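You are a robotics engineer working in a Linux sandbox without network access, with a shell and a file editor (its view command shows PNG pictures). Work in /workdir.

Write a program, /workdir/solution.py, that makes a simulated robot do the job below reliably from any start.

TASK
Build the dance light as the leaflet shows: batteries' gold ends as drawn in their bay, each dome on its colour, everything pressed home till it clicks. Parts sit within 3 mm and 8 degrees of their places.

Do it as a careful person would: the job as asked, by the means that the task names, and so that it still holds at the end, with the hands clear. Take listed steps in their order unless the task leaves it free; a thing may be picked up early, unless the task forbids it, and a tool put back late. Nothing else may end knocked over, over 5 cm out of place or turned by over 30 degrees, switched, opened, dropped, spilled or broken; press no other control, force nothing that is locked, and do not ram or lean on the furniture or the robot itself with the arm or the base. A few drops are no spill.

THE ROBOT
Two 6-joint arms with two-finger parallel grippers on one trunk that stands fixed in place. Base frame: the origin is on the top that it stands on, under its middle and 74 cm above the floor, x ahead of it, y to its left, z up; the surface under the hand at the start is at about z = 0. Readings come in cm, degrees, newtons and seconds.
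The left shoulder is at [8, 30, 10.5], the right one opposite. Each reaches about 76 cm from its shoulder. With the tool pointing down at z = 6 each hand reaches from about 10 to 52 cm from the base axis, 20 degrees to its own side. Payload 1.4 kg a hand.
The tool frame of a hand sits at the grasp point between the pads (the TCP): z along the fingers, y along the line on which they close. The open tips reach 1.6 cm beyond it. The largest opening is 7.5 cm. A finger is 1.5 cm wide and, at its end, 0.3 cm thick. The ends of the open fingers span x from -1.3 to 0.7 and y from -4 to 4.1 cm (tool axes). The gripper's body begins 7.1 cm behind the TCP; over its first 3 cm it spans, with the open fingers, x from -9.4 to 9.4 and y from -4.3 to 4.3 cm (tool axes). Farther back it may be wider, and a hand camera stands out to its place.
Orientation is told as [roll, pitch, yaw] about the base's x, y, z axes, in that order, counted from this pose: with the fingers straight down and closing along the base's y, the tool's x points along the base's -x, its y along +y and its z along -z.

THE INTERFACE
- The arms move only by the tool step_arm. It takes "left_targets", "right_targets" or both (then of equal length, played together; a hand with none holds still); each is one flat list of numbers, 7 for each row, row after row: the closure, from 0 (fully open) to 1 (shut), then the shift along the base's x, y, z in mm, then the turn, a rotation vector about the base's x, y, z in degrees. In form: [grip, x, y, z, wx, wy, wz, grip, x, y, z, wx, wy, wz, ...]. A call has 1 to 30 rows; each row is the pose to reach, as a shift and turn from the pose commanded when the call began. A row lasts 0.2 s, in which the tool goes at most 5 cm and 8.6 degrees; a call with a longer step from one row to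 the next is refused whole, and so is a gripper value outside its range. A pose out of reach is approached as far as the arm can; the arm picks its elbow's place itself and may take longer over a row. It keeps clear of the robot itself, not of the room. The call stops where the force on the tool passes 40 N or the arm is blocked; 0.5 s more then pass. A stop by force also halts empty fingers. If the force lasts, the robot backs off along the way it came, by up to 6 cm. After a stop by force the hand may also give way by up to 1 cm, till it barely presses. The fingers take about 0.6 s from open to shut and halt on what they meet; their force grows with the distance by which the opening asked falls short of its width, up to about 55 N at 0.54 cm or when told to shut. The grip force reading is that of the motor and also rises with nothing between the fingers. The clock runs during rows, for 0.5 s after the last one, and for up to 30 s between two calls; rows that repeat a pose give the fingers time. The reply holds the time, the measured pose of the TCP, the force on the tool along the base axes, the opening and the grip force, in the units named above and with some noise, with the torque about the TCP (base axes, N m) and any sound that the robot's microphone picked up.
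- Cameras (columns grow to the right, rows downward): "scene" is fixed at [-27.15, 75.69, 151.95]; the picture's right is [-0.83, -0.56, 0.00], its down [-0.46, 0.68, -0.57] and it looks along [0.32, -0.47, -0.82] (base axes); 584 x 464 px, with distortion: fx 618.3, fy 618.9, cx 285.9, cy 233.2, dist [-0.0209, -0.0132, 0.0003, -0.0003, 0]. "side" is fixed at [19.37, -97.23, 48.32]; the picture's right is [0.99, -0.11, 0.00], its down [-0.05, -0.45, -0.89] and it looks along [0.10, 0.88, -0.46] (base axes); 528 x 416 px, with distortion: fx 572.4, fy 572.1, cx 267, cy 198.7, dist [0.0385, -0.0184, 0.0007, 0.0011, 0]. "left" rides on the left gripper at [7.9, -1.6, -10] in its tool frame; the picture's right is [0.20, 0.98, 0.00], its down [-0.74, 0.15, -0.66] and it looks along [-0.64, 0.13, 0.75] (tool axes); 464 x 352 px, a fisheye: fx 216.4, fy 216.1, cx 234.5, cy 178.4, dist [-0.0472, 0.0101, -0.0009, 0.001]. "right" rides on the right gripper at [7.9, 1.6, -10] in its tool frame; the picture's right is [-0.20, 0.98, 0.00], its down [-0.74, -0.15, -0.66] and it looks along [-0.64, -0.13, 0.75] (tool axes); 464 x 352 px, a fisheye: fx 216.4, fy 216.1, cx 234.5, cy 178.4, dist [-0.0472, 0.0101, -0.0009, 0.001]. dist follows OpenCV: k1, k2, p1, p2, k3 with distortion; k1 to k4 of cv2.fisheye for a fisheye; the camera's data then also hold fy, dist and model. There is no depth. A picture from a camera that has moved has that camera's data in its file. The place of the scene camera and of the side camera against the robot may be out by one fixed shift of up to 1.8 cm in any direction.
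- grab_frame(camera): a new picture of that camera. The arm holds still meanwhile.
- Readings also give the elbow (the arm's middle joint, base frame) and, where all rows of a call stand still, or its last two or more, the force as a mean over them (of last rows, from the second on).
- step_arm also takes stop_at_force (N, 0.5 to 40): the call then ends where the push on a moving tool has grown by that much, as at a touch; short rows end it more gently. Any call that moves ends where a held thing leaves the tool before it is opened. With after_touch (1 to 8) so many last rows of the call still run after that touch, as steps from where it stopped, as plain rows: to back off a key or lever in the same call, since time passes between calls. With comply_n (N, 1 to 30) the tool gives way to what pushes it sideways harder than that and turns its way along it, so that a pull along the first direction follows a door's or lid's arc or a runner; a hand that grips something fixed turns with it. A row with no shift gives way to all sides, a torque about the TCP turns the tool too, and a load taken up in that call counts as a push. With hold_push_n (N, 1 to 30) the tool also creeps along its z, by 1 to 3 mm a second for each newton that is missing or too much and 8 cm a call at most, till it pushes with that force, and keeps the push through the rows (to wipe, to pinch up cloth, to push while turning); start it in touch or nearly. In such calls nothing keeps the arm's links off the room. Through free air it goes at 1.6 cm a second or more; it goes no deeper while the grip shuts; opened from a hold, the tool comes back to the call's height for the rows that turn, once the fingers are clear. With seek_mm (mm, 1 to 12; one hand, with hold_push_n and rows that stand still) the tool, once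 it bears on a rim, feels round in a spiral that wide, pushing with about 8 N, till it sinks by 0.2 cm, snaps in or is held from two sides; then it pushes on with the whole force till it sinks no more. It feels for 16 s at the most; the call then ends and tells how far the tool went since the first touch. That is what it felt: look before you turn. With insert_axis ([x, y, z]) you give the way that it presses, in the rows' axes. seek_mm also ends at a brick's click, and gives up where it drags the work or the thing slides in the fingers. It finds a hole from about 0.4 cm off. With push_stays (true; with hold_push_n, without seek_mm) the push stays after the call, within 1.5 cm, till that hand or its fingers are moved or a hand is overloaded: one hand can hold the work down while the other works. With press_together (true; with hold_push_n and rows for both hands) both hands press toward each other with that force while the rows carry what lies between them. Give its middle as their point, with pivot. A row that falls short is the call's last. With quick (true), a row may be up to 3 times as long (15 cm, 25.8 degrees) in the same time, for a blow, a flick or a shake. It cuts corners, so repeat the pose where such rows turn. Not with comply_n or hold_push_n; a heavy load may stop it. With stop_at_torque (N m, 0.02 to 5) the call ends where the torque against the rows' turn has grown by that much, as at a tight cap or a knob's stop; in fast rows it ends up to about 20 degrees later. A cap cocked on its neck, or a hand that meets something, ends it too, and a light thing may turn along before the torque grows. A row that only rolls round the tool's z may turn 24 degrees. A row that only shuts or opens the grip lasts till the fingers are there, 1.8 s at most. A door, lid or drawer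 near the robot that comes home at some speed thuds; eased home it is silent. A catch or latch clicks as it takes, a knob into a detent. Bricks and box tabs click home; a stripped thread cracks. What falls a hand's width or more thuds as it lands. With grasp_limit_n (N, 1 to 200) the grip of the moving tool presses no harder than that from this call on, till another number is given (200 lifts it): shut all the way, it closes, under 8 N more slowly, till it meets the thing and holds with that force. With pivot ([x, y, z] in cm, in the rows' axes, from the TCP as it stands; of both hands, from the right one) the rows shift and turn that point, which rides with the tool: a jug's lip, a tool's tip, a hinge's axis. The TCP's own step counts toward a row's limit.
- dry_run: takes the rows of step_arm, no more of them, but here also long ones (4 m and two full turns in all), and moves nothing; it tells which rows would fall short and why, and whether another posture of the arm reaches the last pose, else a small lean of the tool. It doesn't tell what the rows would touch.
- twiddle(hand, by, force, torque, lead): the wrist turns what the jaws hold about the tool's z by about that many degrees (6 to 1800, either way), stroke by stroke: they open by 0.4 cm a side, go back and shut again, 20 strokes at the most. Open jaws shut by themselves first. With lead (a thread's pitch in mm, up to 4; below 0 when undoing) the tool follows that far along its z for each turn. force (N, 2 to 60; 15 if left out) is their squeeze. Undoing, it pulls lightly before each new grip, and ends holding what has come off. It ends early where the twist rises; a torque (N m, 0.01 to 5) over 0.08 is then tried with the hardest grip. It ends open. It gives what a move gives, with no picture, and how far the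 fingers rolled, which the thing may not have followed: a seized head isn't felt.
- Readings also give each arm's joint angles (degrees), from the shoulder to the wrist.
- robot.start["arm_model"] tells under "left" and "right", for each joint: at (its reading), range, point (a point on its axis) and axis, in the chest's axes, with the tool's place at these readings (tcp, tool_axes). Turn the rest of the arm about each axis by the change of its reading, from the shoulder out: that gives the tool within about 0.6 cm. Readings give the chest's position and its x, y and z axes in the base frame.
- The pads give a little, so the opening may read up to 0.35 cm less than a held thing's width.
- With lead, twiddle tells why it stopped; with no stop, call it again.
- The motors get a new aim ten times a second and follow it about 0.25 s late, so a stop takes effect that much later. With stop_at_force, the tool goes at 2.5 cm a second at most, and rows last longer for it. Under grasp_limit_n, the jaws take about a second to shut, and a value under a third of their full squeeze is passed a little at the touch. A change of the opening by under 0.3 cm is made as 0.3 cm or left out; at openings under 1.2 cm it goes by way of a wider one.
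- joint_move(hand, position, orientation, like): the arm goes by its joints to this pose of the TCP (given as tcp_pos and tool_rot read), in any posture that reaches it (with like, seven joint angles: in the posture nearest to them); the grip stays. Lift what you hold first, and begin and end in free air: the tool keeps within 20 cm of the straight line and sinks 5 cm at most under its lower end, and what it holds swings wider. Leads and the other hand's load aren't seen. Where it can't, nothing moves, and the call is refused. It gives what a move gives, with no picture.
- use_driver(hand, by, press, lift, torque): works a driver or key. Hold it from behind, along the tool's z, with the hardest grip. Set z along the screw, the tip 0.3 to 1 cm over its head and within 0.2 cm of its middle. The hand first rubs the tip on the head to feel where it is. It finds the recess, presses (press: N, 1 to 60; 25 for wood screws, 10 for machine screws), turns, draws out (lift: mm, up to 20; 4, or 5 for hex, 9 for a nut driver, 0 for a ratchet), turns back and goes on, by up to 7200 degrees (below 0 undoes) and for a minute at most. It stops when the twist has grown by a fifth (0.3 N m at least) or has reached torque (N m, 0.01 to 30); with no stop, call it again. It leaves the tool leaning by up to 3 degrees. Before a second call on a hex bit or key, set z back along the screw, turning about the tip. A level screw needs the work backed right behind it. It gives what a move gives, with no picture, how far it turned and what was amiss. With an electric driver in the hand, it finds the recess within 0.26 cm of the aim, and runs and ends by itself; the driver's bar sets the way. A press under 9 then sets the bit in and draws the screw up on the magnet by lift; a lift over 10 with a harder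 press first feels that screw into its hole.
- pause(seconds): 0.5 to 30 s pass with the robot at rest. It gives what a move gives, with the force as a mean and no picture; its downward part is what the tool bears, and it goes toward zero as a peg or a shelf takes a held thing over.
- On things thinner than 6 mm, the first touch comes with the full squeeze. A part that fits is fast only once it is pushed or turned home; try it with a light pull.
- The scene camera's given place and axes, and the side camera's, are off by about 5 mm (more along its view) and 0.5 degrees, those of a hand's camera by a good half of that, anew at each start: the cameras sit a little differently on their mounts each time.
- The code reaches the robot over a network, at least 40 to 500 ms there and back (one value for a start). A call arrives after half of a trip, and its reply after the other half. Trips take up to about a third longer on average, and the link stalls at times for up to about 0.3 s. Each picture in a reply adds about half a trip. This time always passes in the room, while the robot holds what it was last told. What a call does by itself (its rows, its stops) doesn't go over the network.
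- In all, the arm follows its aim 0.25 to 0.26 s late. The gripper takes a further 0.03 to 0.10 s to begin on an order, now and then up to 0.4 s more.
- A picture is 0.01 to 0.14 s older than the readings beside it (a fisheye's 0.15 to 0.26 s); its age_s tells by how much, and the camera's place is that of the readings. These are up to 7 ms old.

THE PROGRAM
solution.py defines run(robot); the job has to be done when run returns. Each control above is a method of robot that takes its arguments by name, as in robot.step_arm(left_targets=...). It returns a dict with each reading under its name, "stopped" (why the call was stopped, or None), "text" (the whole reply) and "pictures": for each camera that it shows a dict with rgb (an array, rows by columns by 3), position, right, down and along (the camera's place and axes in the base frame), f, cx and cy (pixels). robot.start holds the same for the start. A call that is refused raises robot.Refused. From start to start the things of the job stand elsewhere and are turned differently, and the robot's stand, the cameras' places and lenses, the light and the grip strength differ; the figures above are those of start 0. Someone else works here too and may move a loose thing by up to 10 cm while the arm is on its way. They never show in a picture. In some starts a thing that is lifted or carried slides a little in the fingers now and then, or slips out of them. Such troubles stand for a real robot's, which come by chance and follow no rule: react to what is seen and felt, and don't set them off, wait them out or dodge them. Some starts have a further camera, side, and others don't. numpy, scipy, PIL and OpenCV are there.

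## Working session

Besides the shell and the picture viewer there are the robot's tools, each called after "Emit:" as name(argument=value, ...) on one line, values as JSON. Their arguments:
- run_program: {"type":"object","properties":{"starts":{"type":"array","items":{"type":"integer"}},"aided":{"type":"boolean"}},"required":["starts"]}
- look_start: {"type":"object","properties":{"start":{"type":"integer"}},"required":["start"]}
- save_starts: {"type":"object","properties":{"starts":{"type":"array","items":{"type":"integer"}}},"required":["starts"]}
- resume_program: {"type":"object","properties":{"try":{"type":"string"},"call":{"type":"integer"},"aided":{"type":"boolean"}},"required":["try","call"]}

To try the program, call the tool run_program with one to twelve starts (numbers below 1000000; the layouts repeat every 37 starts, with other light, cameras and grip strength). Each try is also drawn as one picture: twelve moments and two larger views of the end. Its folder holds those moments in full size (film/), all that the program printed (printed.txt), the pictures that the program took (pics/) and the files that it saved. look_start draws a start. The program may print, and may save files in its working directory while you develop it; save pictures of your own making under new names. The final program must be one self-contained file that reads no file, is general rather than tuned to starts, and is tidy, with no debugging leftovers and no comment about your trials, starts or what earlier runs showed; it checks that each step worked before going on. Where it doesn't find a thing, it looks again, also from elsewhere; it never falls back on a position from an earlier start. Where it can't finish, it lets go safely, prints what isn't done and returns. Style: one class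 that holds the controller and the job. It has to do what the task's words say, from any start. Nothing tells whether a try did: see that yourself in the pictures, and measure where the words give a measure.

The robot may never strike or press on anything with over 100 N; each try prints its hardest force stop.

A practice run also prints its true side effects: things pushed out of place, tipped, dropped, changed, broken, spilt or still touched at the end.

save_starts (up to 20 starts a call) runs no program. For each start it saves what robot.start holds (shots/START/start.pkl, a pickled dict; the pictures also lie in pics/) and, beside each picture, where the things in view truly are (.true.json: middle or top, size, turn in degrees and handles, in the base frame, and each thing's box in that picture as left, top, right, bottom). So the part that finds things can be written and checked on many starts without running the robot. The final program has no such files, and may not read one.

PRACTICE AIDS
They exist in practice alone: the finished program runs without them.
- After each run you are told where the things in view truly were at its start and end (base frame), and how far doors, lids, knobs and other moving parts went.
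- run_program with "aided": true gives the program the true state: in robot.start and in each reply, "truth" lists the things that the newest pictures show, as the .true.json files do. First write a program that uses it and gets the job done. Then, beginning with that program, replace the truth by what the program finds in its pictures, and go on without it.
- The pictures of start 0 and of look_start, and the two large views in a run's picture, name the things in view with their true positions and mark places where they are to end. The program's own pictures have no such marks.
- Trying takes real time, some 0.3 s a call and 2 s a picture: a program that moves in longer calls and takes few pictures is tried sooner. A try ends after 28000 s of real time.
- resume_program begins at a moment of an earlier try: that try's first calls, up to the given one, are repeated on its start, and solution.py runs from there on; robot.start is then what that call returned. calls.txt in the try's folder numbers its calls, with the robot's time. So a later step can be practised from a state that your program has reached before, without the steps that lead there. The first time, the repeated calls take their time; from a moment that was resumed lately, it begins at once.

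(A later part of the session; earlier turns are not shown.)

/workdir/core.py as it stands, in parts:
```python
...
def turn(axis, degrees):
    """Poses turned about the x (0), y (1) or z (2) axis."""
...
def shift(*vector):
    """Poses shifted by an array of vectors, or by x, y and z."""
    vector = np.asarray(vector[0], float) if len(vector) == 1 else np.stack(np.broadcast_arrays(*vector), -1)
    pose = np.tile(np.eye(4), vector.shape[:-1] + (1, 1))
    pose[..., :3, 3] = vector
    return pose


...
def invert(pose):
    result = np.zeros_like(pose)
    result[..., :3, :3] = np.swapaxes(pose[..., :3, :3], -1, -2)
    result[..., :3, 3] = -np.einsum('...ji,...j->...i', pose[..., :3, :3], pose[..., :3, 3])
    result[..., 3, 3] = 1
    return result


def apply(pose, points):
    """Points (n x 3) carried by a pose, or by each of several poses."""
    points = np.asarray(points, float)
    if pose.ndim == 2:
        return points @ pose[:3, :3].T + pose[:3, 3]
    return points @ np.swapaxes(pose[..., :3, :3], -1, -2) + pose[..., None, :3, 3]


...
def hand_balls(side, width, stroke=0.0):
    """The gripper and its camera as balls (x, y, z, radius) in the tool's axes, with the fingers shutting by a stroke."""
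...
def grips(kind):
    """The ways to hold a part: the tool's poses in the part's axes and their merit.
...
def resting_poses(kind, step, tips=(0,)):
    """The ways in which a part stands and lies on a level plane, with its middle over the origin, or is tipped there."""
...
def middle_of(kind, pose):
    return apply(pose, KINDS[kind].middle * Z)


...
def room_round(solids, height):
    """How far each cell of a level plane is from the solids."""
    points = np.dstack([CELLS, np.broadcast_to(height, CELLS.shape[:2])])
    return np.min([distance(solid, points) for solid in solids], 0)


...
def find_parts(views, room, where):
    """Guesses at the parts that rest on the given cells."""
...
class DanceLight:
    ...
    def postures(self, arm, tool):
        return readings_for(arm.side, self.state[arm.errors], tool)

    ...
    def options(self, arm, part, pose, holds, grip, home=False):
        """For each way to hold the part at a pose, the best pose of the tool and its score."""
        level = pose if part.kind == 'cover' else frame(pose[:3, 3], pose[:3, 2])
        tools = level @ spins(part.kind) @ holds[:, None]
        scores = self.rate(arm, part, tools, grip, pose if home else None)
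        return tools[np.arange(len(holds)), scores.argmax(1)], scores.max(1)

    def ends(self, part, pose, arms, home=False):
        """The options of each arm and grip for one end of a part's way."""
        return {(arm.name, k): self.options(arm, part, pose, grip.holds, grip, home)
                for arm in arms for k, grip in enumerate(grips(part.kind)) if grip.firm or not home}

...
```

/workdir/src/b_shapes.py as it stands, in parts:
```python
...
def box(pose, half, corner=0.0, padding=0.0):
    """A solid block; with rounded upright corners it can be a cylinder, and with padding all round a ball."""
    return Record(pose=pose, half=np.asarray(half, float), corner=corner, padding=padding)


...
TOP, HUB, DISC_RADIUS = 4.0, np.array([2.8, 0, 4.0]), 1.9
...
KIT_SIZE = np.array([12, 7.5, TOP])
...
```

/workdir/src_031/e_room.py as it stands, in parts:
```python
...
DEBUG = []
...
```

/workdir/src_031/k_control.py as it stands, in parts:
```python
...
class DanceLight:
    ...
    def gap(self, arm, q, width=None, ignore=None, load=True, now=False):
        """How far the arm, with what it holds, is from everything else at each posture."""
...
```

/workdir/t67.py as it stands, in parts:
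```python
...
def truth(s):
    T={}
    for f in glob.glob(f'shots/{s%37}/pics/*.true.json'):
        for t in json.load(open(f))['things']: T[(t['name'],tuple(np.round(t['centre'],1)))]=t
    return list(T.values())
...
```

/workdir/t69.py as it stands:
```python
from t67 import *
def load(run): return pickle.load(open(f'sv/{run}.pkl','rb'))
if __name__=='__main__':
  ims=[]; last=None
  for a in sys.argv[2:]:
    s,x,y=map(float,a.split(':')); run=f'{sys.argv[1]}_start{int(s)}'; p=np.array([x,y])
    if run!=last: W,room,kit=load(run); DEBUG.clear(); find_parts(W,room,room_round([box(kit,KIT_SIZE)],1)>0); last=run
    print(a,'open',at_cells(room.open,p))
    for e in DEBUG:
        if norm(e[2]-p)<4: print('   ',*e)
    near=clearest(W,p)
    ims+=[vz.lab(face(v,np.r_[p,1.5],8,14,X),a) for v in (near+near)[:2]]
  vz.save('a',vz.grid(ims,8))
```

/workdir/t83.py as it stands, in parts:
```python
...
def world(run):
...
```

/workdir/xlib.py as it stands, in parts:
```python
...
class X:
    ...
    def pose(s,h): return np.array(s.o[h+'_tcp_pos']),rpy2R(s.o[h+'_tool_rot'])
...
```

```bash
cd /workdir && export OMP_NUM_THREADS=1 OPENBLAS_NUM_THREADS=1; cat > t84.py <<'E'
from t83 import *
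for s in (26,27):
    d=world(f'031_start{s}')
    print(s,'floors',[f.pose[:2,3] for f in d.room.floors],'leaf',(d.room.tall[0].pose@shift(-10,0,-15))[:3,3],'kit',d.state[34:])
    for p in d.parts:
        if p.kind in('dome','ball','spindle','knob'):
            E=d.ends(p,p.pose,d.arms); print('  ',p.kind,p.colour,middle_of(p.kind,p.pose),p.pose[:3,2],{k:round(v[1].max(),1) for k,v in E.items() if np.isfinite(v[1].max())})
W,room,kit=load('031_start11'); DEBUG.clear(); find_parts(W,room,room_round([box(kit,KIT_SIZE)],1)>0)
for e in DEBUG:
    if e[0]=='spindle': print(*e)
E
python3 t84.py
```

```text
26 floors [array([ 29.75, -19.25]), array([29.5 , 35.25])] leaf [47.39  7.    0.  ] kit [  16.01    8.68 -176.2 ]
   dome yellow [ 26.88 -12.48   2.26] [-1.   -0.06  0.01] {('left', 0): np.float64(5.5), ('left', 1): np.float64(5.5), ('right', 0): np.float64(5.6), ('right', 1): np.float64(5.7)}
   dome red [ 32.13 -28.65   2.35] [ 0.85 -0.52 -0.  ] {('left', 1): np.float64(2.4), ('right', 0): np.float64(5.6), ('right', 1): np.float64(5.8)}
   dome blue [ 38.51 -22.73   2.31] [ 0.51 -0.86 -0.  ] {('left', 1): np.float64(1.7), ('right', 0): np.float64(5.6), ('right', 1): np.float64(5.8)}
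   dome green [ 18.03 -12.76   2.2 ] [0.5  0.86 0.  ] {('left', 0): np.float64(5.0), ('left', 1): np.float64(5.3), ('right', 0): np.float64(5.0), ('right', 1): np.float64(5.3)}
   dome purple [ 12.43 -25.67   1.61] [0.97 0.25 0.  ] {('right', 0): np.float64(3.3), ('right', 1): np.float64(2.1)}
   knob None [ 42.48 -28.02   1.76] [-0.  0.  1.] {('right', 0): np.float64(5.3), ('right', 1): np.float64(5.2)}
   dome orange [ 13.63 -12.64   2.11] [ 0.11 -0.99 -0.  ] {('left', 0): np.float64(1.7), ('left', 1): np.float64(4.8), ('right', 0): np.float64(2.5), ('right', 1): np.float64(4.6)}
   spindle None [ 32.04 -18.92   4.54] [-0.    0.01  1.  ] {('left', 0): np.float64(5.9), ('left', 1): np.float64(5.9), ('right', 0): np.float64(5.9), ('right', 1): np.float64(5.9)}
   ball None [ 44.95 -12.15   4.58] [-0.13  0.96  0.25] {('left', 0): np.float64(5.9), ('left', 1): np.float64(5.8), ('right', 0): np.float64(5.9), ('right', 1): np.float64(5.8)}
27 floors [array([ 30.75, -19.5 ]), array([31.75, 34.5 ])] leaf [47.75  7.75  0.  ] kit [ 18.13   9.47 167.21]
   knob None [ 32.03 -23.41   1.74] [ 0. -0.  1.] {('left', 0): np.float64(3.6), ('left', 1): np.float64(2.6), ('right', 0): np.float64(5.2), ('right', 1): np.float64(5.2)}
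   dome yellow [ 31.42 -29.19   2.27] [ 0.76 -0.65  0.  ] {('left', 1): np.float64(2.4), ('right', 0): np.float64(5.6), ('right', 1): np.float64(5.7)}
   dome red [ 31.25 -13.24   2.26] [-1.   -0.03 -0.  ] {('left', 0): np.float64(5.2), ('left', 1): np.float64(5.2), ('right', 0): np.float64(5.5), ('right', 1): np.float64(5.7)}
   dome purple [ 25.08 -18.42   2.27] [ 0.51 -0.86  0.01] {('left', 0): np.float64(4.6), ('left', 1): np.float64(5.4), ('right', 0): np.float64(5.6), ('right', 1): np.float64(5.7)}
   dome blue [29.21 -2.35  1.4 ] [-0.17 -0.99 -0.  ] {('left', 0): np.float64(5.1), ('left', 1): np.float64(5.1), ('right', 0): np.float64(5.1), ('right', 1): np.float64(5.0)}
   dome green [ 22.92 -26.71   2.24] [ 0.77 -0.63  0.  ] {('left', 0): np.float64(-5.5), ('left', 1): np.float64(5.1), ('right', 0): np.float64(5.5), ('right', 1): np.float64(5.7)}
   dome orange [ 12.95 -15.37   1.39] [ 0.94 -0.34  0.  ] {('left', 0): np.float64(5.3), ('left', 1): np.float64(5.5), ('right', 0): np.float64(5.5), ('right', 1): np.float64(5.6)}
   spindle None [ 33.02 -19.5    4.74] [-0. -0.  1.] {('left', 0): np.float64(5.9), ('left', 1): np.float64(5.9), ('right', 0): np.float64(5.9), ('right', 1): np.float64(5.9)}
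   ball None [ 46.15 -13.5    3.78] [ 0.09 -0.73 -0.68] {('left', 1): np.float64(5.7), ('right', 1): np.float64(5.7)}
spindle None [ 17.5 -23. ] 0.64 -0.29 [ 16.29 -23.19   1.46] [-0.03  1.   -0.06]
```

```bash
cd /workdir && export OMP_NUM_THREADS=1 OPENBLAS_NUM_THREADS=1; cat > t85.py <<'E'
"""home scores over all layouts, all others of the kind built"""
from t83 import *
d=world('031_start26'); d.room=Record(solids=[]); d.wood=[]; d.state[:34]=0
def best(step):
    H=d.ends(step,d.kit@step.seat,d.arms,True); return max(max((v[1]+grips(step.kind)[k].merit).max() for (n,k),v in H.items()),-99)
def setkit(s):
    b=[t for t in truth(s) if 'base' in t['name']][0]; K=shift(*b['centre'][:2],0)@turn(2,b['yaw']); d.state[34:]=*apply(K,HUB)[:2],b['yaw']
def built(upto,skip): d.parts=[Record(kind=t.kind,colour=t.colour,seat=t.seat,built=True,fast=True) for st in d.stages[:upto+1] for t in st if t is not skip]
if __name__=='__main__':
  for s in map(int,sys.argv[1:]):
    setkit(s); o=[]
    for i,st in enumerate(d.stages):
        r=[]
        for step in st: built(i,step); r.append('%.0f'%best(step))
        o.append(st[0].kind[:2]+' '+','.join(r))
    print(s,d.state[34:].round(0),' '.join(o),flush=True)
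E
(python3 t85.py $(seq 0 18) > /tmp/a.txt 2>&1 &  python3 t85.py $(seq 19 36) > /tmp/b.txt 2>&1; wait); cat /tmp/a.txt /tmp/b.txt
```

```text
0 [ 35. -10. -81.] ba 5,5 co 7 bu 6,6,6,6,6,6 do 7,7,7,7,7,7 kn 6 sp 8 ba 6
1 [27.  7. 89.] ba 5,5 co 7 bu 6,6,6,6,6,6 do 7,7,7,7,7,7 kn 6 sp 8 ba 6
2 [36.  4. 11.] ba 5,5 co 7 bu 5,6,6,6,6,5 do 7,7,7,7,7,7 kn 3 sp 8 ba 6
3 [  32.   15. -170.] ba 5,5 co 7 bu 6,6,6,6,6,6 do 7,7,7,7,7,7 kn 6 sp 8 ba 6
4 [25. -6. 50.] ba 5,5 co 7 bu 6,6,6,6,6,6 do 7,7,7,7,7,7 kn 6 sp 8 ba 6
5 [ 22.  -4. 149.] ba 5,5 co 7 bu 6,6,6,6,6,6 do 7,7,7,7,7,7 kn 6 sp 8 ba 6
6 [ 29.   6. -91.] ba 5,5 co 7 bu 6,6,6,6,6,6 do 7,7,7,7,7,7 kn 6 sp 8 ba 6
7 [ 37.   7. -11.] ba 5,5 co 7 bu 5,6,6,6,6,5 do 7,7,7,7,7,7 kn 4 sp 8 ba 6
8 [ 26.   1. -73.] ba 5,5 co 7 bu 6,6,6,6,6,6 do 7,7,7,7,7,7 kn 6 sp 8 ba 6
9 [ 29.  10. 126.] ba 5,5 co 7 bu 6,6,6,6,6,6 do 7,7,7,7,7,7 kn 6 sp 8 ba 6
10 [ 22.  -8. 174.] ba 5,5 co 7 bu 6,6,6,6,6,6 do 7,7,7,7,7,7 kn 6 sp 8 ba 5
11 [  26.    8. -156.] ba 5,5 co 7 bu 6,6,6,6,6,6 do 7,7,7,7,7,7 kn 6 sp 8 ba 6
12 [  25.   -0. -100.] ba 5,5 co 7 bu 6,6,6,6,6,6 do 7,7,7,7,7,7 kn 6 sp 8 ba 6
13 [25.  1. 10.] ba 5,5 co 7 bu 6,6,6,6,6,6 do 7,7,7,7,7,7 kn 6 sp 8 ba 6
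14 [36. -9. -9.] ba 5,5 co 7 bu 6,6,6,6,6,6 do 7,7,7,7,7,7 kn 6 sp 8 ba 6
15 [ 36.  -5. 113.] ba 5,5 co 7 bu 6,6,6,6,5,5 do 7,7,7,7,7,7 kn 6 sp 8 ba 6
16 [ 33.   1. -13.] ba 5,5 co 7 bu 5,6,6,6,6,6 do 6,7,7,7,7,7 kn 6 sp 8 ba 6
17 [ 31.   4. 141.] ba 5,4 co 6 bu 6,6,6,6,6,6 do 7,7,7,7,7,7 kn 6 sp 8 ba 6
18 [38. 13. 16.] ba 5,5 co 7 bu 6,6,6,6,6,6 do 7,7,7,7,7,7 kn 5 sp 8 ba 6
19 [ 31.   0. -49.] ba 5,5 co 7 bu 6,6,6,6,6,6 do 7,7,7,7,7,7 kn 6 sp 8 ba 6
20 [ 29.   8. 163.] ba 5,5 co 7 bu 6,6,6,6,6,6 do 7,7,7,7,7,7 kn 6 sp 8 ba 6
21 [  17.   -1. -175.] ba 5,5 co 7 bu 6,6,6,6,6,6 do 7,7,7,7,7,7 kn 3 sp 8 ba 6
22 [ 23.   3. 161.] ba 5,5 co 7 bu 6,6,6,6,6,6 do 7,7,7,7,7,7 kn 6 sp 8 ba 6
23 [ 21.  -9. 171.] ba 5,5 co 7 bu 6,6,6,6,6,6 do 7,7,7,7,7,7 kn 6 sp 8 ba 6
24 [30. 17. 16.] ba 5,5 co 7 bu 6,6,6,6,6,6 do 7,7,7,7,7,7 kn 6 sp 8 ba 6
25 [29. -5. 78.] ba 5,5 co 7 bu 6,6,6,6,6,6 do 7,7,7,7,7,7 kn 6 sp 8 ba 6
26 [  17.    9. -177.] ba 5,5 co 7 bu 6,6,6,6,6,6 do 7,7,7,7,7,7 kn 6 sp 8 ba 6
27 [ 18.  10. 168.] ba 5,5 co 7 bu 6,6,6,6,6,6 do 7,7,7,7,7,7 kn 6 sp 8 ba 6
28 [ 34.   4. -88.] ba 5,5 co 7 bu 6,5,6,6,6,6 do 7,7,7,7,7,7 kn 6 sp 8 ba 6
29 [ 27.  -1. -83.] ba 5,5 co 7 bu 6,6,6,6,6,6 do 7,7,7,7,7,7 kn 6 sp 8 ba 6
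30 [34.  8.  0.] ba 5,5 co 7 bu 6,6,6,6,6,6 do 7,7,7,7,7,7 kn 5 sp 8 ba 6
31 [  22.    2. -137.] ba 5,5 co 7 bu 6,6,6,6,6,6 do 7,7,7,7,7,7 kn 6 sp 8 ba 6
32 [ 33.   5. 150.] ba 4,3 co 4 bu 6,6,6,5,6,6 do 7,7,7,7,7,7 kn 6 sp 8 ba 6
33 [ 27.  12. -90.] ba 5,5 co 7 bu 6,6,6,6,6,6 do 7,7,7,7,7,7 kn 6 sp 8 ba 6
34 [ 25.  10. -71.] ba 5,5 co 7 bu 6,6,6,6,6,6 do 7,7,7,7,7,7 kn 6 sp 8 ba 6
35 [35. 14. 17.] ba 5,5 co 7 bu 6,6,6,6,6,6 do 7,7,7,7,7,7 kn 6 sp 8 ba 6
36 [24.  6. 29.] ba 5,5 co 7 bu 6,6,6,6,6,6 do 7,7,7,7,7,7 kn 6 sp 8 ba 6
```

```bash
cd /workdir && export OMP_NUM_THREADS=1 OPENBLAS_NUM_THREADS=1; cat > t84.py <<'E'
from t83 import *
d=world('031_start3'); g=grips('bulb')[0]
for st in d.stages[:2]:
    for step in st:
        p=[p for p in d.parts if p.kind==step.kind and not p.built][0]; p.built=p.fast=True; p.seat=step.seat
step=d.stages[2][2]; p=[p for p in d.parts if p.kind=='bulb'][0]; p.seat=step.seat
a=d.arms[0]
T,S=d.options(a,p,d.kit@step.seat,g.holds,g,True)
G=d.gap(a,d.postures(a,T),hand_balls(1,2.1,.7),p,.15)
lie=shift(30,22,0)@resting_poses('bulb',30)[1:]
d.parts=[q for q in d.parts if q.built]; d.wood=[]; d.room.solids=[]
R=[d.options(a,p,L,g.holds,g) for L in lie]; S2=np.array([r[1] for r in R]); b=S2.argmax(0); T2=np.array([R[k][0][i] for i,k in enumerate(b)]); S2=S2.max(0)
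G2=d.gap(a,d.postures(a,T2),hand_balls(1,2.8,1.4),p)
dep=np.array([1.6+(invert(h)@[0,0,hh,1])[2]*-1 for h,hh in zip(g.holds,g.heights)])
for i in np.argsort(-np.nan_to_num(S+S2+g.merit,neginf=-99))[:24]: print(g.leans[i],g.heights[i],'%.2f'%dep[i],'home %.1f gap %.2f take %.1f gap %.2f merit %.1f sum %.1f'%(S[i],G[i],S2[i],G2[i],g.merit[i],S[i]+S2[i]+g.merit[i]))
E
python3 t84.py 2>&1 | grep -v Warn
```

```text
-110 0.95 0.30 home -inf gap 3.00 take -inf gap -27.83 merit 0.0 sum -inf
-110 1.1 0.30 home -inf gap 3.00 take -inf gap -27.83 merit -0.5 sum -inf
-110 0.95 0.45 home -inf gap 3.00 take -inf gap -27.68 merit 0.9 sum -inf
-110 1.1 0.45 home -inf gap 3.00 take -inf gap -27.68 merit 0.4 sum -inf
-110 0.95 0.70 home -inf gap 3.00 take -inf gap -27.45 merit 2.4 sum -inf
-110 1.1 0.70 home -inf gap 3.00 take -inf gap -27.45 merit 1.9 sum -inf
-105 0.95 0.30 home -inf gap 3.00 take -inf gap -28.11 merit 0.0 sum -inf
-105 1.1 0.30 home -inf gap 3.00 take -inf gap -28.11 merit -0.5 sum -inf
-105 0.95 0.45 home -inf gap 3.00 take -inf gap -27.96 merit 0.9 sum -inf
-105 1.1 0.45 home -inf gap 3.00 take -inf gap -27.96 merit 0.4 sum -inf
-105 0.95 0.70 home -inf gap 3.00 take -inf gap -27.72 merit 2.4 sum -inf
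-105 1.1 0.70 home -inf gap 3.00 take -inf gap -27.72 merit 1.9 sum -inf
-100 0.95 0.30 home -inf gap 3.00 take -inf gap -28.20 merit 0.0 sum -inf
-100 1.1 0.30 home -inf gap 3.00 take -inf gap -28.20 merit -0.5 sum -inf
-100 0.95 0.45 home -inf gap 3.00 take -inf gap -28.05 merit 0.9 sum -inf
-100 1.1 0.45 home -inf gap 3.00 take -inf gap -28.05 merit 0.4 sum -inf
-100 0.95 0.70 home -inf gap 3.00 take -inf gap -27.80 merit 2.4 sum -inf
-100 1.1 0.70 home -inf gap 3.00 take -inf gap -27.80 merit 1.9 sum -inf
-95 0.95 0.30 home -inf gap 3.00 take -inf gap -28.10 merit 0.0 sum -inf
-95 1.1 0.30 home -inf gap 3.00 take -inf gap -28.10 merit -0.5 sum -inf
-95 0.95 0.45 home -inf gap 3.00 take -inf gap -27.95 merit 0.9 sum -inf
-95 1.1 0.45 home -inf gap 3.00 take -inf gap -27.95 merit 0.4 sum -inf
-95 0.95 0.70 home -inf gap 3.00 take -inf gap -27.70 merit 2.4 sum -inf
-95 1.1 0.70 home -inf gap 3.00 take -inf gap -27.70 merit 1.9 sum -inf
```

```bash
cd /workdir && export OMP_NUM_THREADS=1 OPENBLAS_NUM_THREADS=1; sed -i 's/shift(30,22,0)/shift(28,42,0)/; s/\[:24\]/[:22]/' t84.py; python3 t84.py 2>&1 | grep -v Warn
```

```text
45 1.1 0.30 home 2.3 gap 3.00 take -0.2 gap -0.04 merit -0.5 sum 1.6
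45 0.95 0.30 home 1.2 gap 3.00 take -0.2 gap -0.04 merit 0.0 sum 1.0
50 1.1 0.30 home 0.7 gap 3.00 take 0.6 gap -0.01 merit -0.5 sum 0.9
50 0.95 0.30 home -0.3 gap 3.00 take 0.6 gap -0.01 merit 0.0 sum 0.4
45 1.1 0.45 home 1.5 gap 3.00 take -3.1 gap -0.15 merit 0.4 sum -1.1
50 1.1 0.45 home 0.1 gap 3.00 take -2.5 gap -0.13 merit 0.4 sum -1.9
45 0.95 0.45 home -0.5 gap 3.00 take -3.1 gap -0.15 merit 0.9 sum -2.6
50 0.95 0.45 home -2.1 gap 3.00 take -2.5 gap -0.13 merit 0.9 sum -3.7
95 0.95 0.45 home -inf gap 3.00 take 3.3 gap 0.19 merit 0.9 sum -inf
95 1.1 0.45 home -inf gap 3.00 take 3.3 gap 0.19 merit 0.4 sum -inf
95 0.95 0.70 home -inf gap 3.00 take -0.7 gap -0.06 merit 2.4 sum -inf
95 1.1 0.70 home -inf gap 3.00 take -0.7 gap -0.06 merit 1.9 sum -inf
100 0.95 0.30 home -inf gap 3.00 take 3.9 gap 0.27 merit 0.0 sum -inf
100 1.1 0.30 home -inf gap 3.00 take 3.9 gap 0.27 merit -0.5 sum -inf
100 0.95 0.45 home -inf gap 3.00 take 2.9 gap 0.13 merit 0.9 sum -inf
100 1.1 0.45 home -inf gap 3.00 take 2.9 gap 0.13 merit 0.4 sum -inf
90 0.95 0.30 home -inf gap 3.00 take 4.8 gap 0.40 merit 0.0 sum -inf
90 1.1 0.30 home -inf gap 3.00 take 4.8 gap 0.40 merit -0.5 sum -inf
90 0.95 0.45 home -inf gap 3.00 take 3.8 gap 0.25 merit 0.9 sum -inf
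90 1.1 0.45 home -inf gap 3.00 take 3.8 gap 0.25 merit 0.4 sum -inf
90 0.95 0.70 home -inf gap 3.00 take 1.0 gap 0.00 merit 2.4 sum -inf
90 1.1 0.70 home -inf gap 3.00 take 1.0 gap 0.00 merit 1.9 sum -inf
```

```bash
cd /workdir; ls; wc -l src/*.py; cat src/m_plan.py
```

```text
__pycache__
ballviews.pkl
build.py
cal1.pkl
cal1.py
cal2.py
cal3.py
cal4.py
cal5.py
core.py
dev.py
e1.py
e2.py
e3.py
e4.py
e5.py
ed.py
exp.py
fallback_031.py
free.pkl
geo1.py
geo2.py
geo3.py
kin.py
kin2.py
lg.py
mk.py
mon.log
mon.sh
parts0.pkl
pics
runs
self.pkl
selffit.pkl
shots
sol_dev.py
solution.py
src
src_031
start0
sv
t1.py
t10.py
t11.py
t12.py
t13.py
t14.py
t15.py
t16.py
t17.py
t18.py
t19.py
t2.py
t20.py
t21.py
t22.py
t23.py
t24.py
t25.py
t26.py
t27.py
t28.py
t29.py
t3.py
t30.py
t31.py
t32.py
t33.py
t34.py
t35.py
t36.py
t37.py
t38.py
t39.py
t4.py
t40.py
t41.py
t42.py
t43.py
t44.py
t45.py
t46.py
t47.py
t5.py
t50.py
t51.py
t52.py
t53.py
t54.py
t55.py
t56.py
t57.py
t58.py
t6.py
t60.py
t61.py
t62.py
t63.py
t64.py
t65.py
t66.py
t67.py
t68.py
t69.py
t7.py
t70.py
t71.py
t72.py
t73.py
t74.py
t75.py
t76.py
t77.py
t78.py
t79.py
t8.py
t80.py
t81.py
t82.py
t83.py
t84.py
t85.py
t9.py
v
vis0.py
vz.py
xlib.py
   233 src/a_geometry.py
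   252 src/b_shapes.py
   195 src/c_kitvision.py
   316 src/d_partvision.py
   217 src/e_room.py
   447 src/k_control.py
   116 src/m_plan.py
   332 src/n_handle.py
    93 src/p_job.py
  2201 total
    # ---- planning

    def place_of(self, part):
        for arm in self.arms:
            if arm.held is part:
                return self.tool(arm) @ part.grasp
        return self.kit @ part.seat if part.built else part.pose

    def rate(self, arm, part, tools, grip, goal=None):
        """How good each pose of the tool is for taking or leaving a part, or for pressing it home at a goal."""
        shape, tools = tools.shape[:-2], tools.reshape(-1, 4, 4)
        score = np.full(len(tools), -np.inf)
        slant = angle_between(tools[:, :3, :3] @ arm.seat[:3, 3], Z)
        able = np.flatnonzero((tools[:, 2, 2] < 0.35) & (np.abs(tools[:, 2, 1]) < 0.55) & ((slant < 62) | (goal is None)))
        q = self.postures(arm, tools[able])
        able, q = able[joint_margin(q) > 2], q[joint_margin(q) > 2]
        margin = np.minimum(joint_margin(q), joint_margin(self.postures(arm, shift(0, 0, HOVER) @ tools[able])))
        if len(able):
            width = grip.opening if goal is None else min(grip.opening, grip.width + RELEASE_GAP)
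            balls = hand_balls(arm.side, width, width - grip.width)
            gap = self.gap(arm, q, balls, part, sag=0.15 * (goal is not None))
            ease = roominess(gap) + np.minimum(margin, 12) / 6 - 8 * np.abs(tools[able, 2, 1])
            ease -= np.maximum(65 - q[:, 2], 0) / (20 if goal is None else 7)
            for failure in self.failures:
                ease -= 1.5 * np.exp(-(norm((tools[able] - failure)[:, :3].reshape(-1, 12) * np.tile([4, 4, 4, 0.6], 3))) ** 2 / 2)
            if goal is not None:
                wound = wind_up(arm.side, q, goal[:3, 3], 22)
                ease -= np.abs(wound).max(1) / 12 + np.maximum(np.abs(wound).max(1) - MOST_WIND_UP, 0) / 2
                ease -= np.maximum(slant[able] - 40, 0) / 8 + 20 * (joint_margin(q + wound) < 0)
                ease += 8 * np.minimum(self.own_gap(arm, q + wound, balls), 0)
            score[able] = np.where((gap > -0.25) & (margin > 1), ease, -np.inf)
        return score.reshape(shape)

    def options(self, arm, part, pose, holds, grip, home=False):
        """For each way to hold the part at a pose, the best pose of the tool and its score."""
        level = pose if part.kind == 'cover' else frame(pose[:3, 3], pose[:3, 2])
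        tools = level @ spins(part.kind) @ holds[:, None]
        scores = self.rate(arm, part, tools, grip, pose if home else None)
        return tools[np.arange(len(holds)), scores.argmax(1)], scores.max(1)

    def ends(self, part, pose, arms, home=False):
        """The options of each arm and grip for one end of a part's way."""
        return {(arm.name, k): self.options(arm, part, pose, grip.holds, grip, home)
                for arm in arms for k, grip in enumerate(grips(part.kind)) if grip.firm or not home}

    def carry(self, part, starts, finishes):
        """The best way to carry a part in one grasp, from the options at both ends."""
        plans = []
        for name, k in sorted(starts.keys() & finishes.keys()):
            grip, (takes, taking), (leaves, leaving) = grips(part.kind)[k], starts[name, k], finishes[name, k]
            best = (taking + leaving + grip.merit).argmax()
            plans.append(Record(arm=self.arms[name == 'right'], grip=grip, height=grip.heights[best], rest=None,
                                take=takes[best], leave=leaves[best], taking=taking[best],
                                score=taking[best] + leaving[best] + grip.merit[best]))
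        return max(plans, key=lambda plan: plan.score)

    def free_spots(self, part):
        """Places with room all round on the table or a mat."""
        places = np.stack(combinations(np.arange(12, 48, 2.0), np.arange(-50, 51, 2.0)), 1)
        spots = np.c_[places, ground(self.room.floors, places)]
        size = 6.5 if part.kind in ('ball', 'cover', 'spindle') else 4.5
        around = spots[:, None] + np.vstack([circle(size, 0, 12), circle(size / 2, 0, 7), circle(0, 0, 1)])
        even = (ground(self.room.floors, around) == spots[:, 2:]) & (at_cells(mean_over(self.room.open, (9, 9)), around) > 0.7)
        return spots[even.all(1) & (clearance(around + 0.5 * Z, np.zeros(20), self.solids(part) + ROBOT_FEET) > 0.45)]

    def rests(self, part, homes):
        """Poses in which to put a part down, with how well it can be carried home from each; the best first."""
        kind, spots, rests = KINDS[part.kind], self.random.permutation(self.free_spots(part))[:50], []
        ways = [resting_poses(part.kind, 30)[len(kind.stands):]]
        ways += [shift(0, 0, kind.foot) @ turn(2, np.arange(0, 180, 30))] if kind.foot is not None else []
        for resting in ways if len(spots) else ():
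            poses = (shift(spots)[:, None] @ resting).reshape(-1, 4, 4)
            worth = np.full(len(poses), -np.inf)
            for (name, k), (_, leaving) in homes.items():
                arm, grip = self.arms[name == 'right'], grips(part.kind)[k]
                holds, balls = turn(2, [0, 180]) @ grip.holds[:, None], hand_balls(arm.side, grip.opening)
                over_table = (apply(resting[0] @ holds, balls[:, :3])[..., 2] - balls[:, 3]).min(2).max(1)
                hope = leaving + grip.merit + roominess(over_table)
                order = np.argsort(-hope)
                usable = order[np.sort(np.unique(grip.leans[order], return_index=True)[1])][:10]
                scores = self.rate(arm, part, poses[:, None, None] @ holds[usable], grip).max(2)
                worth = np.maximum(worth, (scores + (leaving + grip.merit)[usable]).max(1))
            rests += [rest for rest in zip(worth, poses) if np.isfinite(rest[0])]
        return sorted(rests, key=lambda rest: -rest[0])

    def plan(self, part, arms):
        """How to carry a part home, or else to a rest from where that is easier."""
        starts, homes = self.ends(part, part.pose, arms), self.ends(part, self.kit @ part.seat, self.arms, True)
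        best = self.carry(part, starts, homes)
        if part.kind == 'bulb' and 0.14 < abs(part.pose[2, 2]) < 0.97:  # it is too small for its tilt to be seen well
            best.score -= 5
        ideal = max((leaving + grips(part.kind)[k].merit).max() for (_, k), (_, leaving) in homes.items())
        if best.score < ideal + 4 - RELAY_COST:
            rests = self.rests(part, homes)
            for worth, pose in rests[:8] + rests[8:300:12]:
                if worth - RELAY_COST > best.score + 0.3:
                    plan = self.carry(part, starts, self.ends(part, pose, arms))
                    if np.isfinite(plan.score):
                        plan.rest, plan.score = pose, min(plan.score + 1 - min(plan.taking, 0), worth) - RELAY_COST
                        best = max(best, plan, key=lambda plan: plan.score)
        if not np.isfinite(best.score):
            best.arm = min(arms, key=lambda arm: -arm.side * part.pose[1, 3])
        return best

    def easiest(self, steps):
        """Of the steps that may come next and the loose parts for them, the pair that is easiest to do."""
        pairs = [(step, part) for step in steps for part in alike(self.parts, step) if not part.built]
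        if not pairs:
            raise Setback('no %s is to be found' % steps[0].kind)
        if len(pairs) == 1:
            return pairs[0]
        starts = {id(part): part for _, part in pairs}
        starts = {key: self.ends(part, part.pose, self.arms) for key, part in starts.items()}
        homes = {id(step): self.ends(step, self.kit @ step.seat, self.arms, True) for step in steps}
        return max(pairs, key=lambda pair: max(self.carry(pair[1], starts[id(pair[1])], homes[id(pair[0])]).score, -9)
                   - 3 * pair[0].attempts)
```

```bash
cd /workdir; cat src/e_room.py
```

```text
# ---------------------------------------------------------------- seeing the room

CELL = 0.25
CELLS = np.stack(np.meshgrid(np.arange(0, 84, CELL), np.arange(-72, 72, CELL), indexing='ij'), -1)
MAT_SIZE = np.array([29.4, 21.0])
LEAFLET_SIZE, LEAFLET_LEAN = (42, 30), 27
TUB_SIZE, HEAP, WOOD_HEIGHT = np.array([30, 21, 9]), (10, 6.5, 6), 0.8


def clarity(view, points, pixels=None):
    """How well a picture shows points on the table: best from near and above."""
    away = view.pose[:3, 3] - points
    return (30 * np.maximum(away[..., 2], 0) / norm(away) ** 2) ** 3 * is_free(view, project(view, points) if pixels is None else pixels)


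def clearest(views, place):
    """The two or three pictures that show a place best."""
    marks = np.array([clarity(view, np.r_[place, 1] + circle(1.5, 0, 4)).min() for view in views])
    return [views[k] for rank, k in enumerate(np.argsort(-marks)[:3]) if marks[k] >= (0, 0.03, 0.2)[rank] * marks.max()]


def overhead(views, height, *names, backdrop=None):
    """Maps of a level plane: how well each cell is seen, and how much it has of each of the named looks.

    With a backdrop, only what is seen against its cells counts.
    """
    points = np.dstack([CELLS, np.broadcast_to(height, CELLS.shape[:2])]).astype(np.float32)
    seen, maps = 1e-3, [0] * len(names)
    for view in views:
        pixels, eye = project(view, points), view.pose[:3, 3]
        weight = np.float32(clarity(view, points, pixels))
        if backdrop is not None:
            weight *= at_cells(backdrop, points + (points - eye) * points[..., 2:] / (eye[2] - points[..., 2:]))
        seen = seen + weight
        maps = [total + weight * look_at(view, name, pixels) for total, name in zip(maps, names)]
    return [seen] + [total / seen for total in maps]


def mean_over(chart, size):
    """The mean of a map over a rectangle round each cell."""
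    cells = 2 * np.round(np.array(size) / CELL / 2).astype(int) + 1
    return cv2.blur(np.float32(chart), (int(cells[1]), int(cells[0])), borderType=cv2.BORDER_CONSTANT)


def peaks(chart, apart, least, most):
    """The places of a map's highest peaks."""
    chart, found = chart.copy(), []
    while len(found) < most and chart.max() > least:
        found.append(CELLS[np.unravel_index(chart.argmax(), chart.shape)])
        chart[norm(CELLS - found[-1]) < apart] = 0
    return found


def at_cells(chart, places):
    return sample(np.float32(chart), ((places[..., :2] - CELLS[0, 0]) / CELL)[..., ::-1])


def patches(mask, least):
    """The upright rectangles (middle, half size) round a map's patches that cover at least so much."""
    stats = cv2.connectedComponentsWithStats(np.uint8(mask))[2][1:]
    return [(CELLS[0, 0] + CELL * (np.array([top, left]) + np.array([rows - 1, columns - 1]) / 2),
             CELL * np.array([rows, columns]) / 2) for left, top, columns, rows, area in stats if area * CELL ** 2 > least]


def room_round(solids, height):
    """How far each cell of a level plane is from the solids."""
    points = np.dstack([CELLS, np.broadcast_to(height, CELLS.shape[:2])])
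    return np.min([distance(solid, points) for solid in solids], 0)


def ground(floors, places):
    """The height at the places of the table, or of the highest of some level blocks on it."""
    return np.max([(np.abs((places[..., :2] - floor.pose[:2, 3]) @ floor.pose[:2, :2]) < floor.half[:2]).all(-1)
                   * (floor.pose[2, 3] + floor.half[2]) for floor in floors], 0)


def map_room(views, covered):
    """The mats, the leaflet, the tub and the wall, and which cells are open table, besides those that the base covers."""
    mat = overhead(views, MAT, 'mat')[1]
    mats = peaks(mean_over(mat, MAT_SIZE), MAT_SIZE[0], 0.4, 2)
    if len(mats) < 2:
        return None

    seen, paper, table = overhead(views, 0, 'paper', 'table')
    strip = mean_over(paper, (1.5, LEAFLET_SIZE[0]))
    behind_mats = np.abs(CELLS[..., 0] - mats[0][0] - MAT_SIZE[0] / 2) < MAT_SIZE[0] / 2
    foot = peaks((np.roll(strip, -3, 0) - np.roll(strip, 4, 0)) * behind_mats, 1, 0.25, 1)
    if not foot:
        return None
    x, y, yaw = combinations(np.arange(-1.5, 1.6, CELL), np.arange(-6, 6.1, 0.5), np.arange(-10, 11))
    feet = shift(foot[0][0] + x, foot[0][1] + y, 0) @ turn(2, yaw)
    inside = np.stack(combinations((0.4, 0.9), np.linspace(-0.49, 0.49, 40) * LEAFLET_SIZE[0], [0]), 1)
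    foot = feet[(at_cells(paper, apply(feet, inside)) - at_cells(paper, apply(feet, inside - 1.3 * X))).sum(1).argmax()]
    behind = (CELLS - foot[:2, 3]) @ foot[:2, 0]
    paper = overhead(views, np.clip(behind / np.tan(np.radians(LEAFLET_LEAN)), 0, 20), 'paper')[1]
    feet = foot @ shift(0, np.arange(-10, 10.1, CELL), 0)
    margins = np.stack(combinations(np.arange(0.5, 6, 0.5), (-1, 1), [0]), 1)
    inner, outer = (at_cells(paper, apply(feet, margins * [1, LEAFLET_SIZE[0] / 2 + out, 1])) for out in (-0.6, 0.6))
    foot = feet[((inner - outer).mean(1) + at_cells(paper, apply(feet, inside)).mean(1)).argmax()]
    tall = [box(foot @ turn(1, LEAFLET_LEAN) @ shift(10, 0, LEAFLET_SIZE[1] / 2),
                (10.2, LEAFLET_SIZE[0] / 2 + 0.5, LEAFLET_SIZE[1] / 2 + 0.5))]

    tub = np.minimum(*(overhead(views, height, 'tub')[1] for height in (0, TUB_SIZE[2])))
    inner, rim, outer = (mean_over(tub, TUB_SIZE[:2] + more) * np.prod(TUB_SIZE[:2] + more) for more in (-4, 0, 4))
    for middle in peaks(rim - 0.7 * inner - 1.5 * (outer - rim), 1, 25, 1):
        tall += [box(shift(*middle, TUB_SIZE[2] / 2), TUB_SIZE / 2 + 0.9, 1.5), box(shift(*middle, TUB_SIZE[2]), HEAP)]

    beside = np.abs(np.abs(CELLS[0, :, 1] - foot[1, 3]) - LEAFLET_SIZE[0] / 2 - 18) < 10
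    rows = np.average(table[:, beside], 1, seen[:, beside]) > 0.4
    wall = foot[0, 3] + np.clip(CELLS[rows, 0, 0].max(initial=0) - foot[0, 3], 15, 21)  # the leaflet leans toward it
    tall.append(box(shift(wall + 10, 0, 30), (10, 90, 30)))

    bare = cv2.morphologyEx(np.uint8((table + mat > 0.5) | covered), cv2.MORPH_CLOSE, np.ones((41, 41), np.uint8)) > 0
    floors = [box(shift(*middle, MAT / 2), (*MAT_SIZE / 2, MAT / 2)) for middle in mats]
    return Record(floors=floors, tall=tall, solids=floors + tall,
                  open=bare & (room_round(tall + ROBOT_FEET, 0.1) > 0.3) & (CELLS[..., 0] > 5))


def find_wood(views, room, parts):
    """The wooden rings, rails and holders on the mats."""
    wood = (overhead(views, MAT + 0.6, 'wood')[1] > 0.4) & (mean_over(ground(room.floors, CELLS), (1.5, 1.5)) > 0.99 * MAT)
    for part in parts:
        if part.kind in ('battery', 'dome', 'ball'):
            wood &= norm(CELLS - part.pose[:2, 3]) > 0.5 + np.abs(skin(part.kind, 8) @ part.pose[:2, :3].T).max()
    return [box(shift(*middle, MAT + WOOD_HEIGHT / 2), (*half, WOOD_HEIGHT / 2), half.min())
            for middle, half in patches(wood, 0.4)]


def cover_chart(edges):
    """How much like the outline of the cover a map's edges are round each cell."""
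    points = np.stack(combinations(*[np.arange(-28, 29) * CELL] * 2, [0]), 1)
    best = 0
    for yaw in range(0, 180, 6):
        away = distance(box(turn(2, yaw), PLATE * [1, 1, 100]), points).reshape(57, 57)
        rim, inner = np.abs(away) < 0.3, (away < -0.6) & (away > -1.6)
        best = np.maximum(best, cv2.filter2D(np.float32(edges), -1, np.float32(rim / rim.sum() - inner / inner.sum())))
    return best


def levels_near(floors, place):
    """The heights of what a part near a place may rest on."""
    return np.unique(ground(floors, place[:2] + circle(2, 0, 8)[:, :2]))


def guess_part(views, room, kind, colour, place, reach):
    """The part that might be near a place; its fit is above zero if it is likely to be there.

    Pictures from far apart may not quite agree on where it is, so each may also count alone.
    """
    part, levels = Record(kind=kind, colour=colour, seat=None, built=False, fast=False), levels_near(room.floors, place)
    part.pose, part.fit, _ = locate(views, part, place, levels, reach, 30)
    if part.fit < KINDS[kind].least + 0.1 and len(views) > 1:
        pose = locate(views[:1], part, place, levels, reach + 0.4, 30)[0]
        alone = np.mean([merit_of([view], part, scan([view], part, [pose], 1.5, 0.12)[0]) for view in views]) - 0.15
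        if alone > part.fit:
            part.pose, part.fit = pose, alone
    unusual = kind in (('battery', 'bulb') if part.pose[2, 2] > 0.9 else ('spindle',))
    part.fit -= KINDS[kind].least + 0.15 * unusual
    return part


def find_parts(views, room, where):
    """Guesses at the parts that rest on the given cells."""
    level = ground(room.floors, CELLS)
    *colours, gold, pale, wood, mat, table, edges = overhead(
        views, level + 1.2, *HUES, 'gold', 'pale', 'wood', 'mat', 'table', 'glitter', backdrop=room.open)[1:]
    flat = overhead(views, level + 0.3, 'edge', backdrop=room.open)[1]
    glitter = mean_over(overhead(views, level + 4.2, 'glitter')[1], (5, 5)) * (room_round(room.tall, 3.75) > 3)
    odd = mean_over(0.5 * edges + 0.5 * np.where(level > 0, 1 - mat, 1 - table) - wood, (1.5, 1.5))
    odd *= (mean_over(room.open, (6, 6)) > 0.99) * (1 - 3 * np.abs(mean_over(level, (3, 3)) - level))
    # What to look for: kinds, colour, a map of where they may be, its least peak, how many peaks, and how far off.
    searches = [(['dome'], colour, mean_over(chart, (2, 2)), 0.35, 3, 1.0) for colour, chart in zip(HUES, colours)]
    searches += [(['battery'], None, mean_over(gold, (1.5, 1.5)), 0.25, 6, 2.2),
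                 (['ball'], None, glitter, 0.3, 3, 3.0),
                 (['cover'], None, cover_chart(flat), 0.25, 6, 1.2),
                 (['bulb', 'knob'], None, mean_over(pale, (1, 1)), 0.25, 16, 0.8),
                 (['spindle'], None, odd, 0.5, 14, 1.2)]
    found, space = [], np.where(where & room.open, 9.0, 0.0)
    for kinds, colour, chart, least, most, reach in searches:
        margin = 0.3 if 'bulb' in kinds else 0.9
        for place in peaks(chart * (space > margin), 1.3 * max(reach, KINDS[kinds[0]].width), least, most):
            if at_cells(space, place) > margin:
                guesses = [guess_part(clearest(views, place), room, kind, colour, place, reach) for kind in kinds]
                DEBUG.extend((part.kind, colour, place, at_cells(chart, place).round(2), round(float(part.fit), 2), middle_of(part.kind, part.pose), part.pose[:3, 2]) for part in guesses)
                guesses = [part for part in guesses if part.fit > -0.2 and at_cells(space, middle_of(part.kind, part.pose)) > 0.1]
                found += guesses
                for part in guesses:
                    if part.fit > 0:
                        space = np.minimum(space, room_round(part_solids(part.kind, part.pose), middle_of(part.kind, part.pose)[2]))
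    return found
DEBUG = []


def choose_parts(built, guesses):
    """The best of the guesses that are not in each other's way, as many as the kit has besides the built parts."""
    def overlap(part, other):
        return clearance(middle_of(part.kind, part.pose)[None, None], np.zeros(1), part_solids(other.kind, other.pose))[0] < 0.3
    loose = []
    for part in sorted(guesses, key=lambda part: -part.fit):
        if (len(alike(built + loose, part)) < WANTED.get(part.kind, 1)
                and not any(overlap(part, other) or overlap(other, part) for other in loose)):
            loose.append(part)
    return loose


def gold_side(view, kit, seat):
    """Above zero if the battery drawn on the bay's floor at a seat has its gold end toward the base's y."""
    total = 0
    for sign in (1, -1):
        points = apply(kit, np.stack(combinations(BAY[0] + np.array([-0.5, 0, 0.5]), seat + sign * np.array([0.9, 1.3, 1.7]),
                                                  [BAY[2]]), 1))
        pixels = project(view, points)
        colours = sample(view.rgb, pixels)[is_free(view, pixels) & ~hidden(view, points, kit_solids(kit))]
        if len(colours) < 6:
            return 0
        total += sign * warmth(colours.mean(0))
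    return total
```

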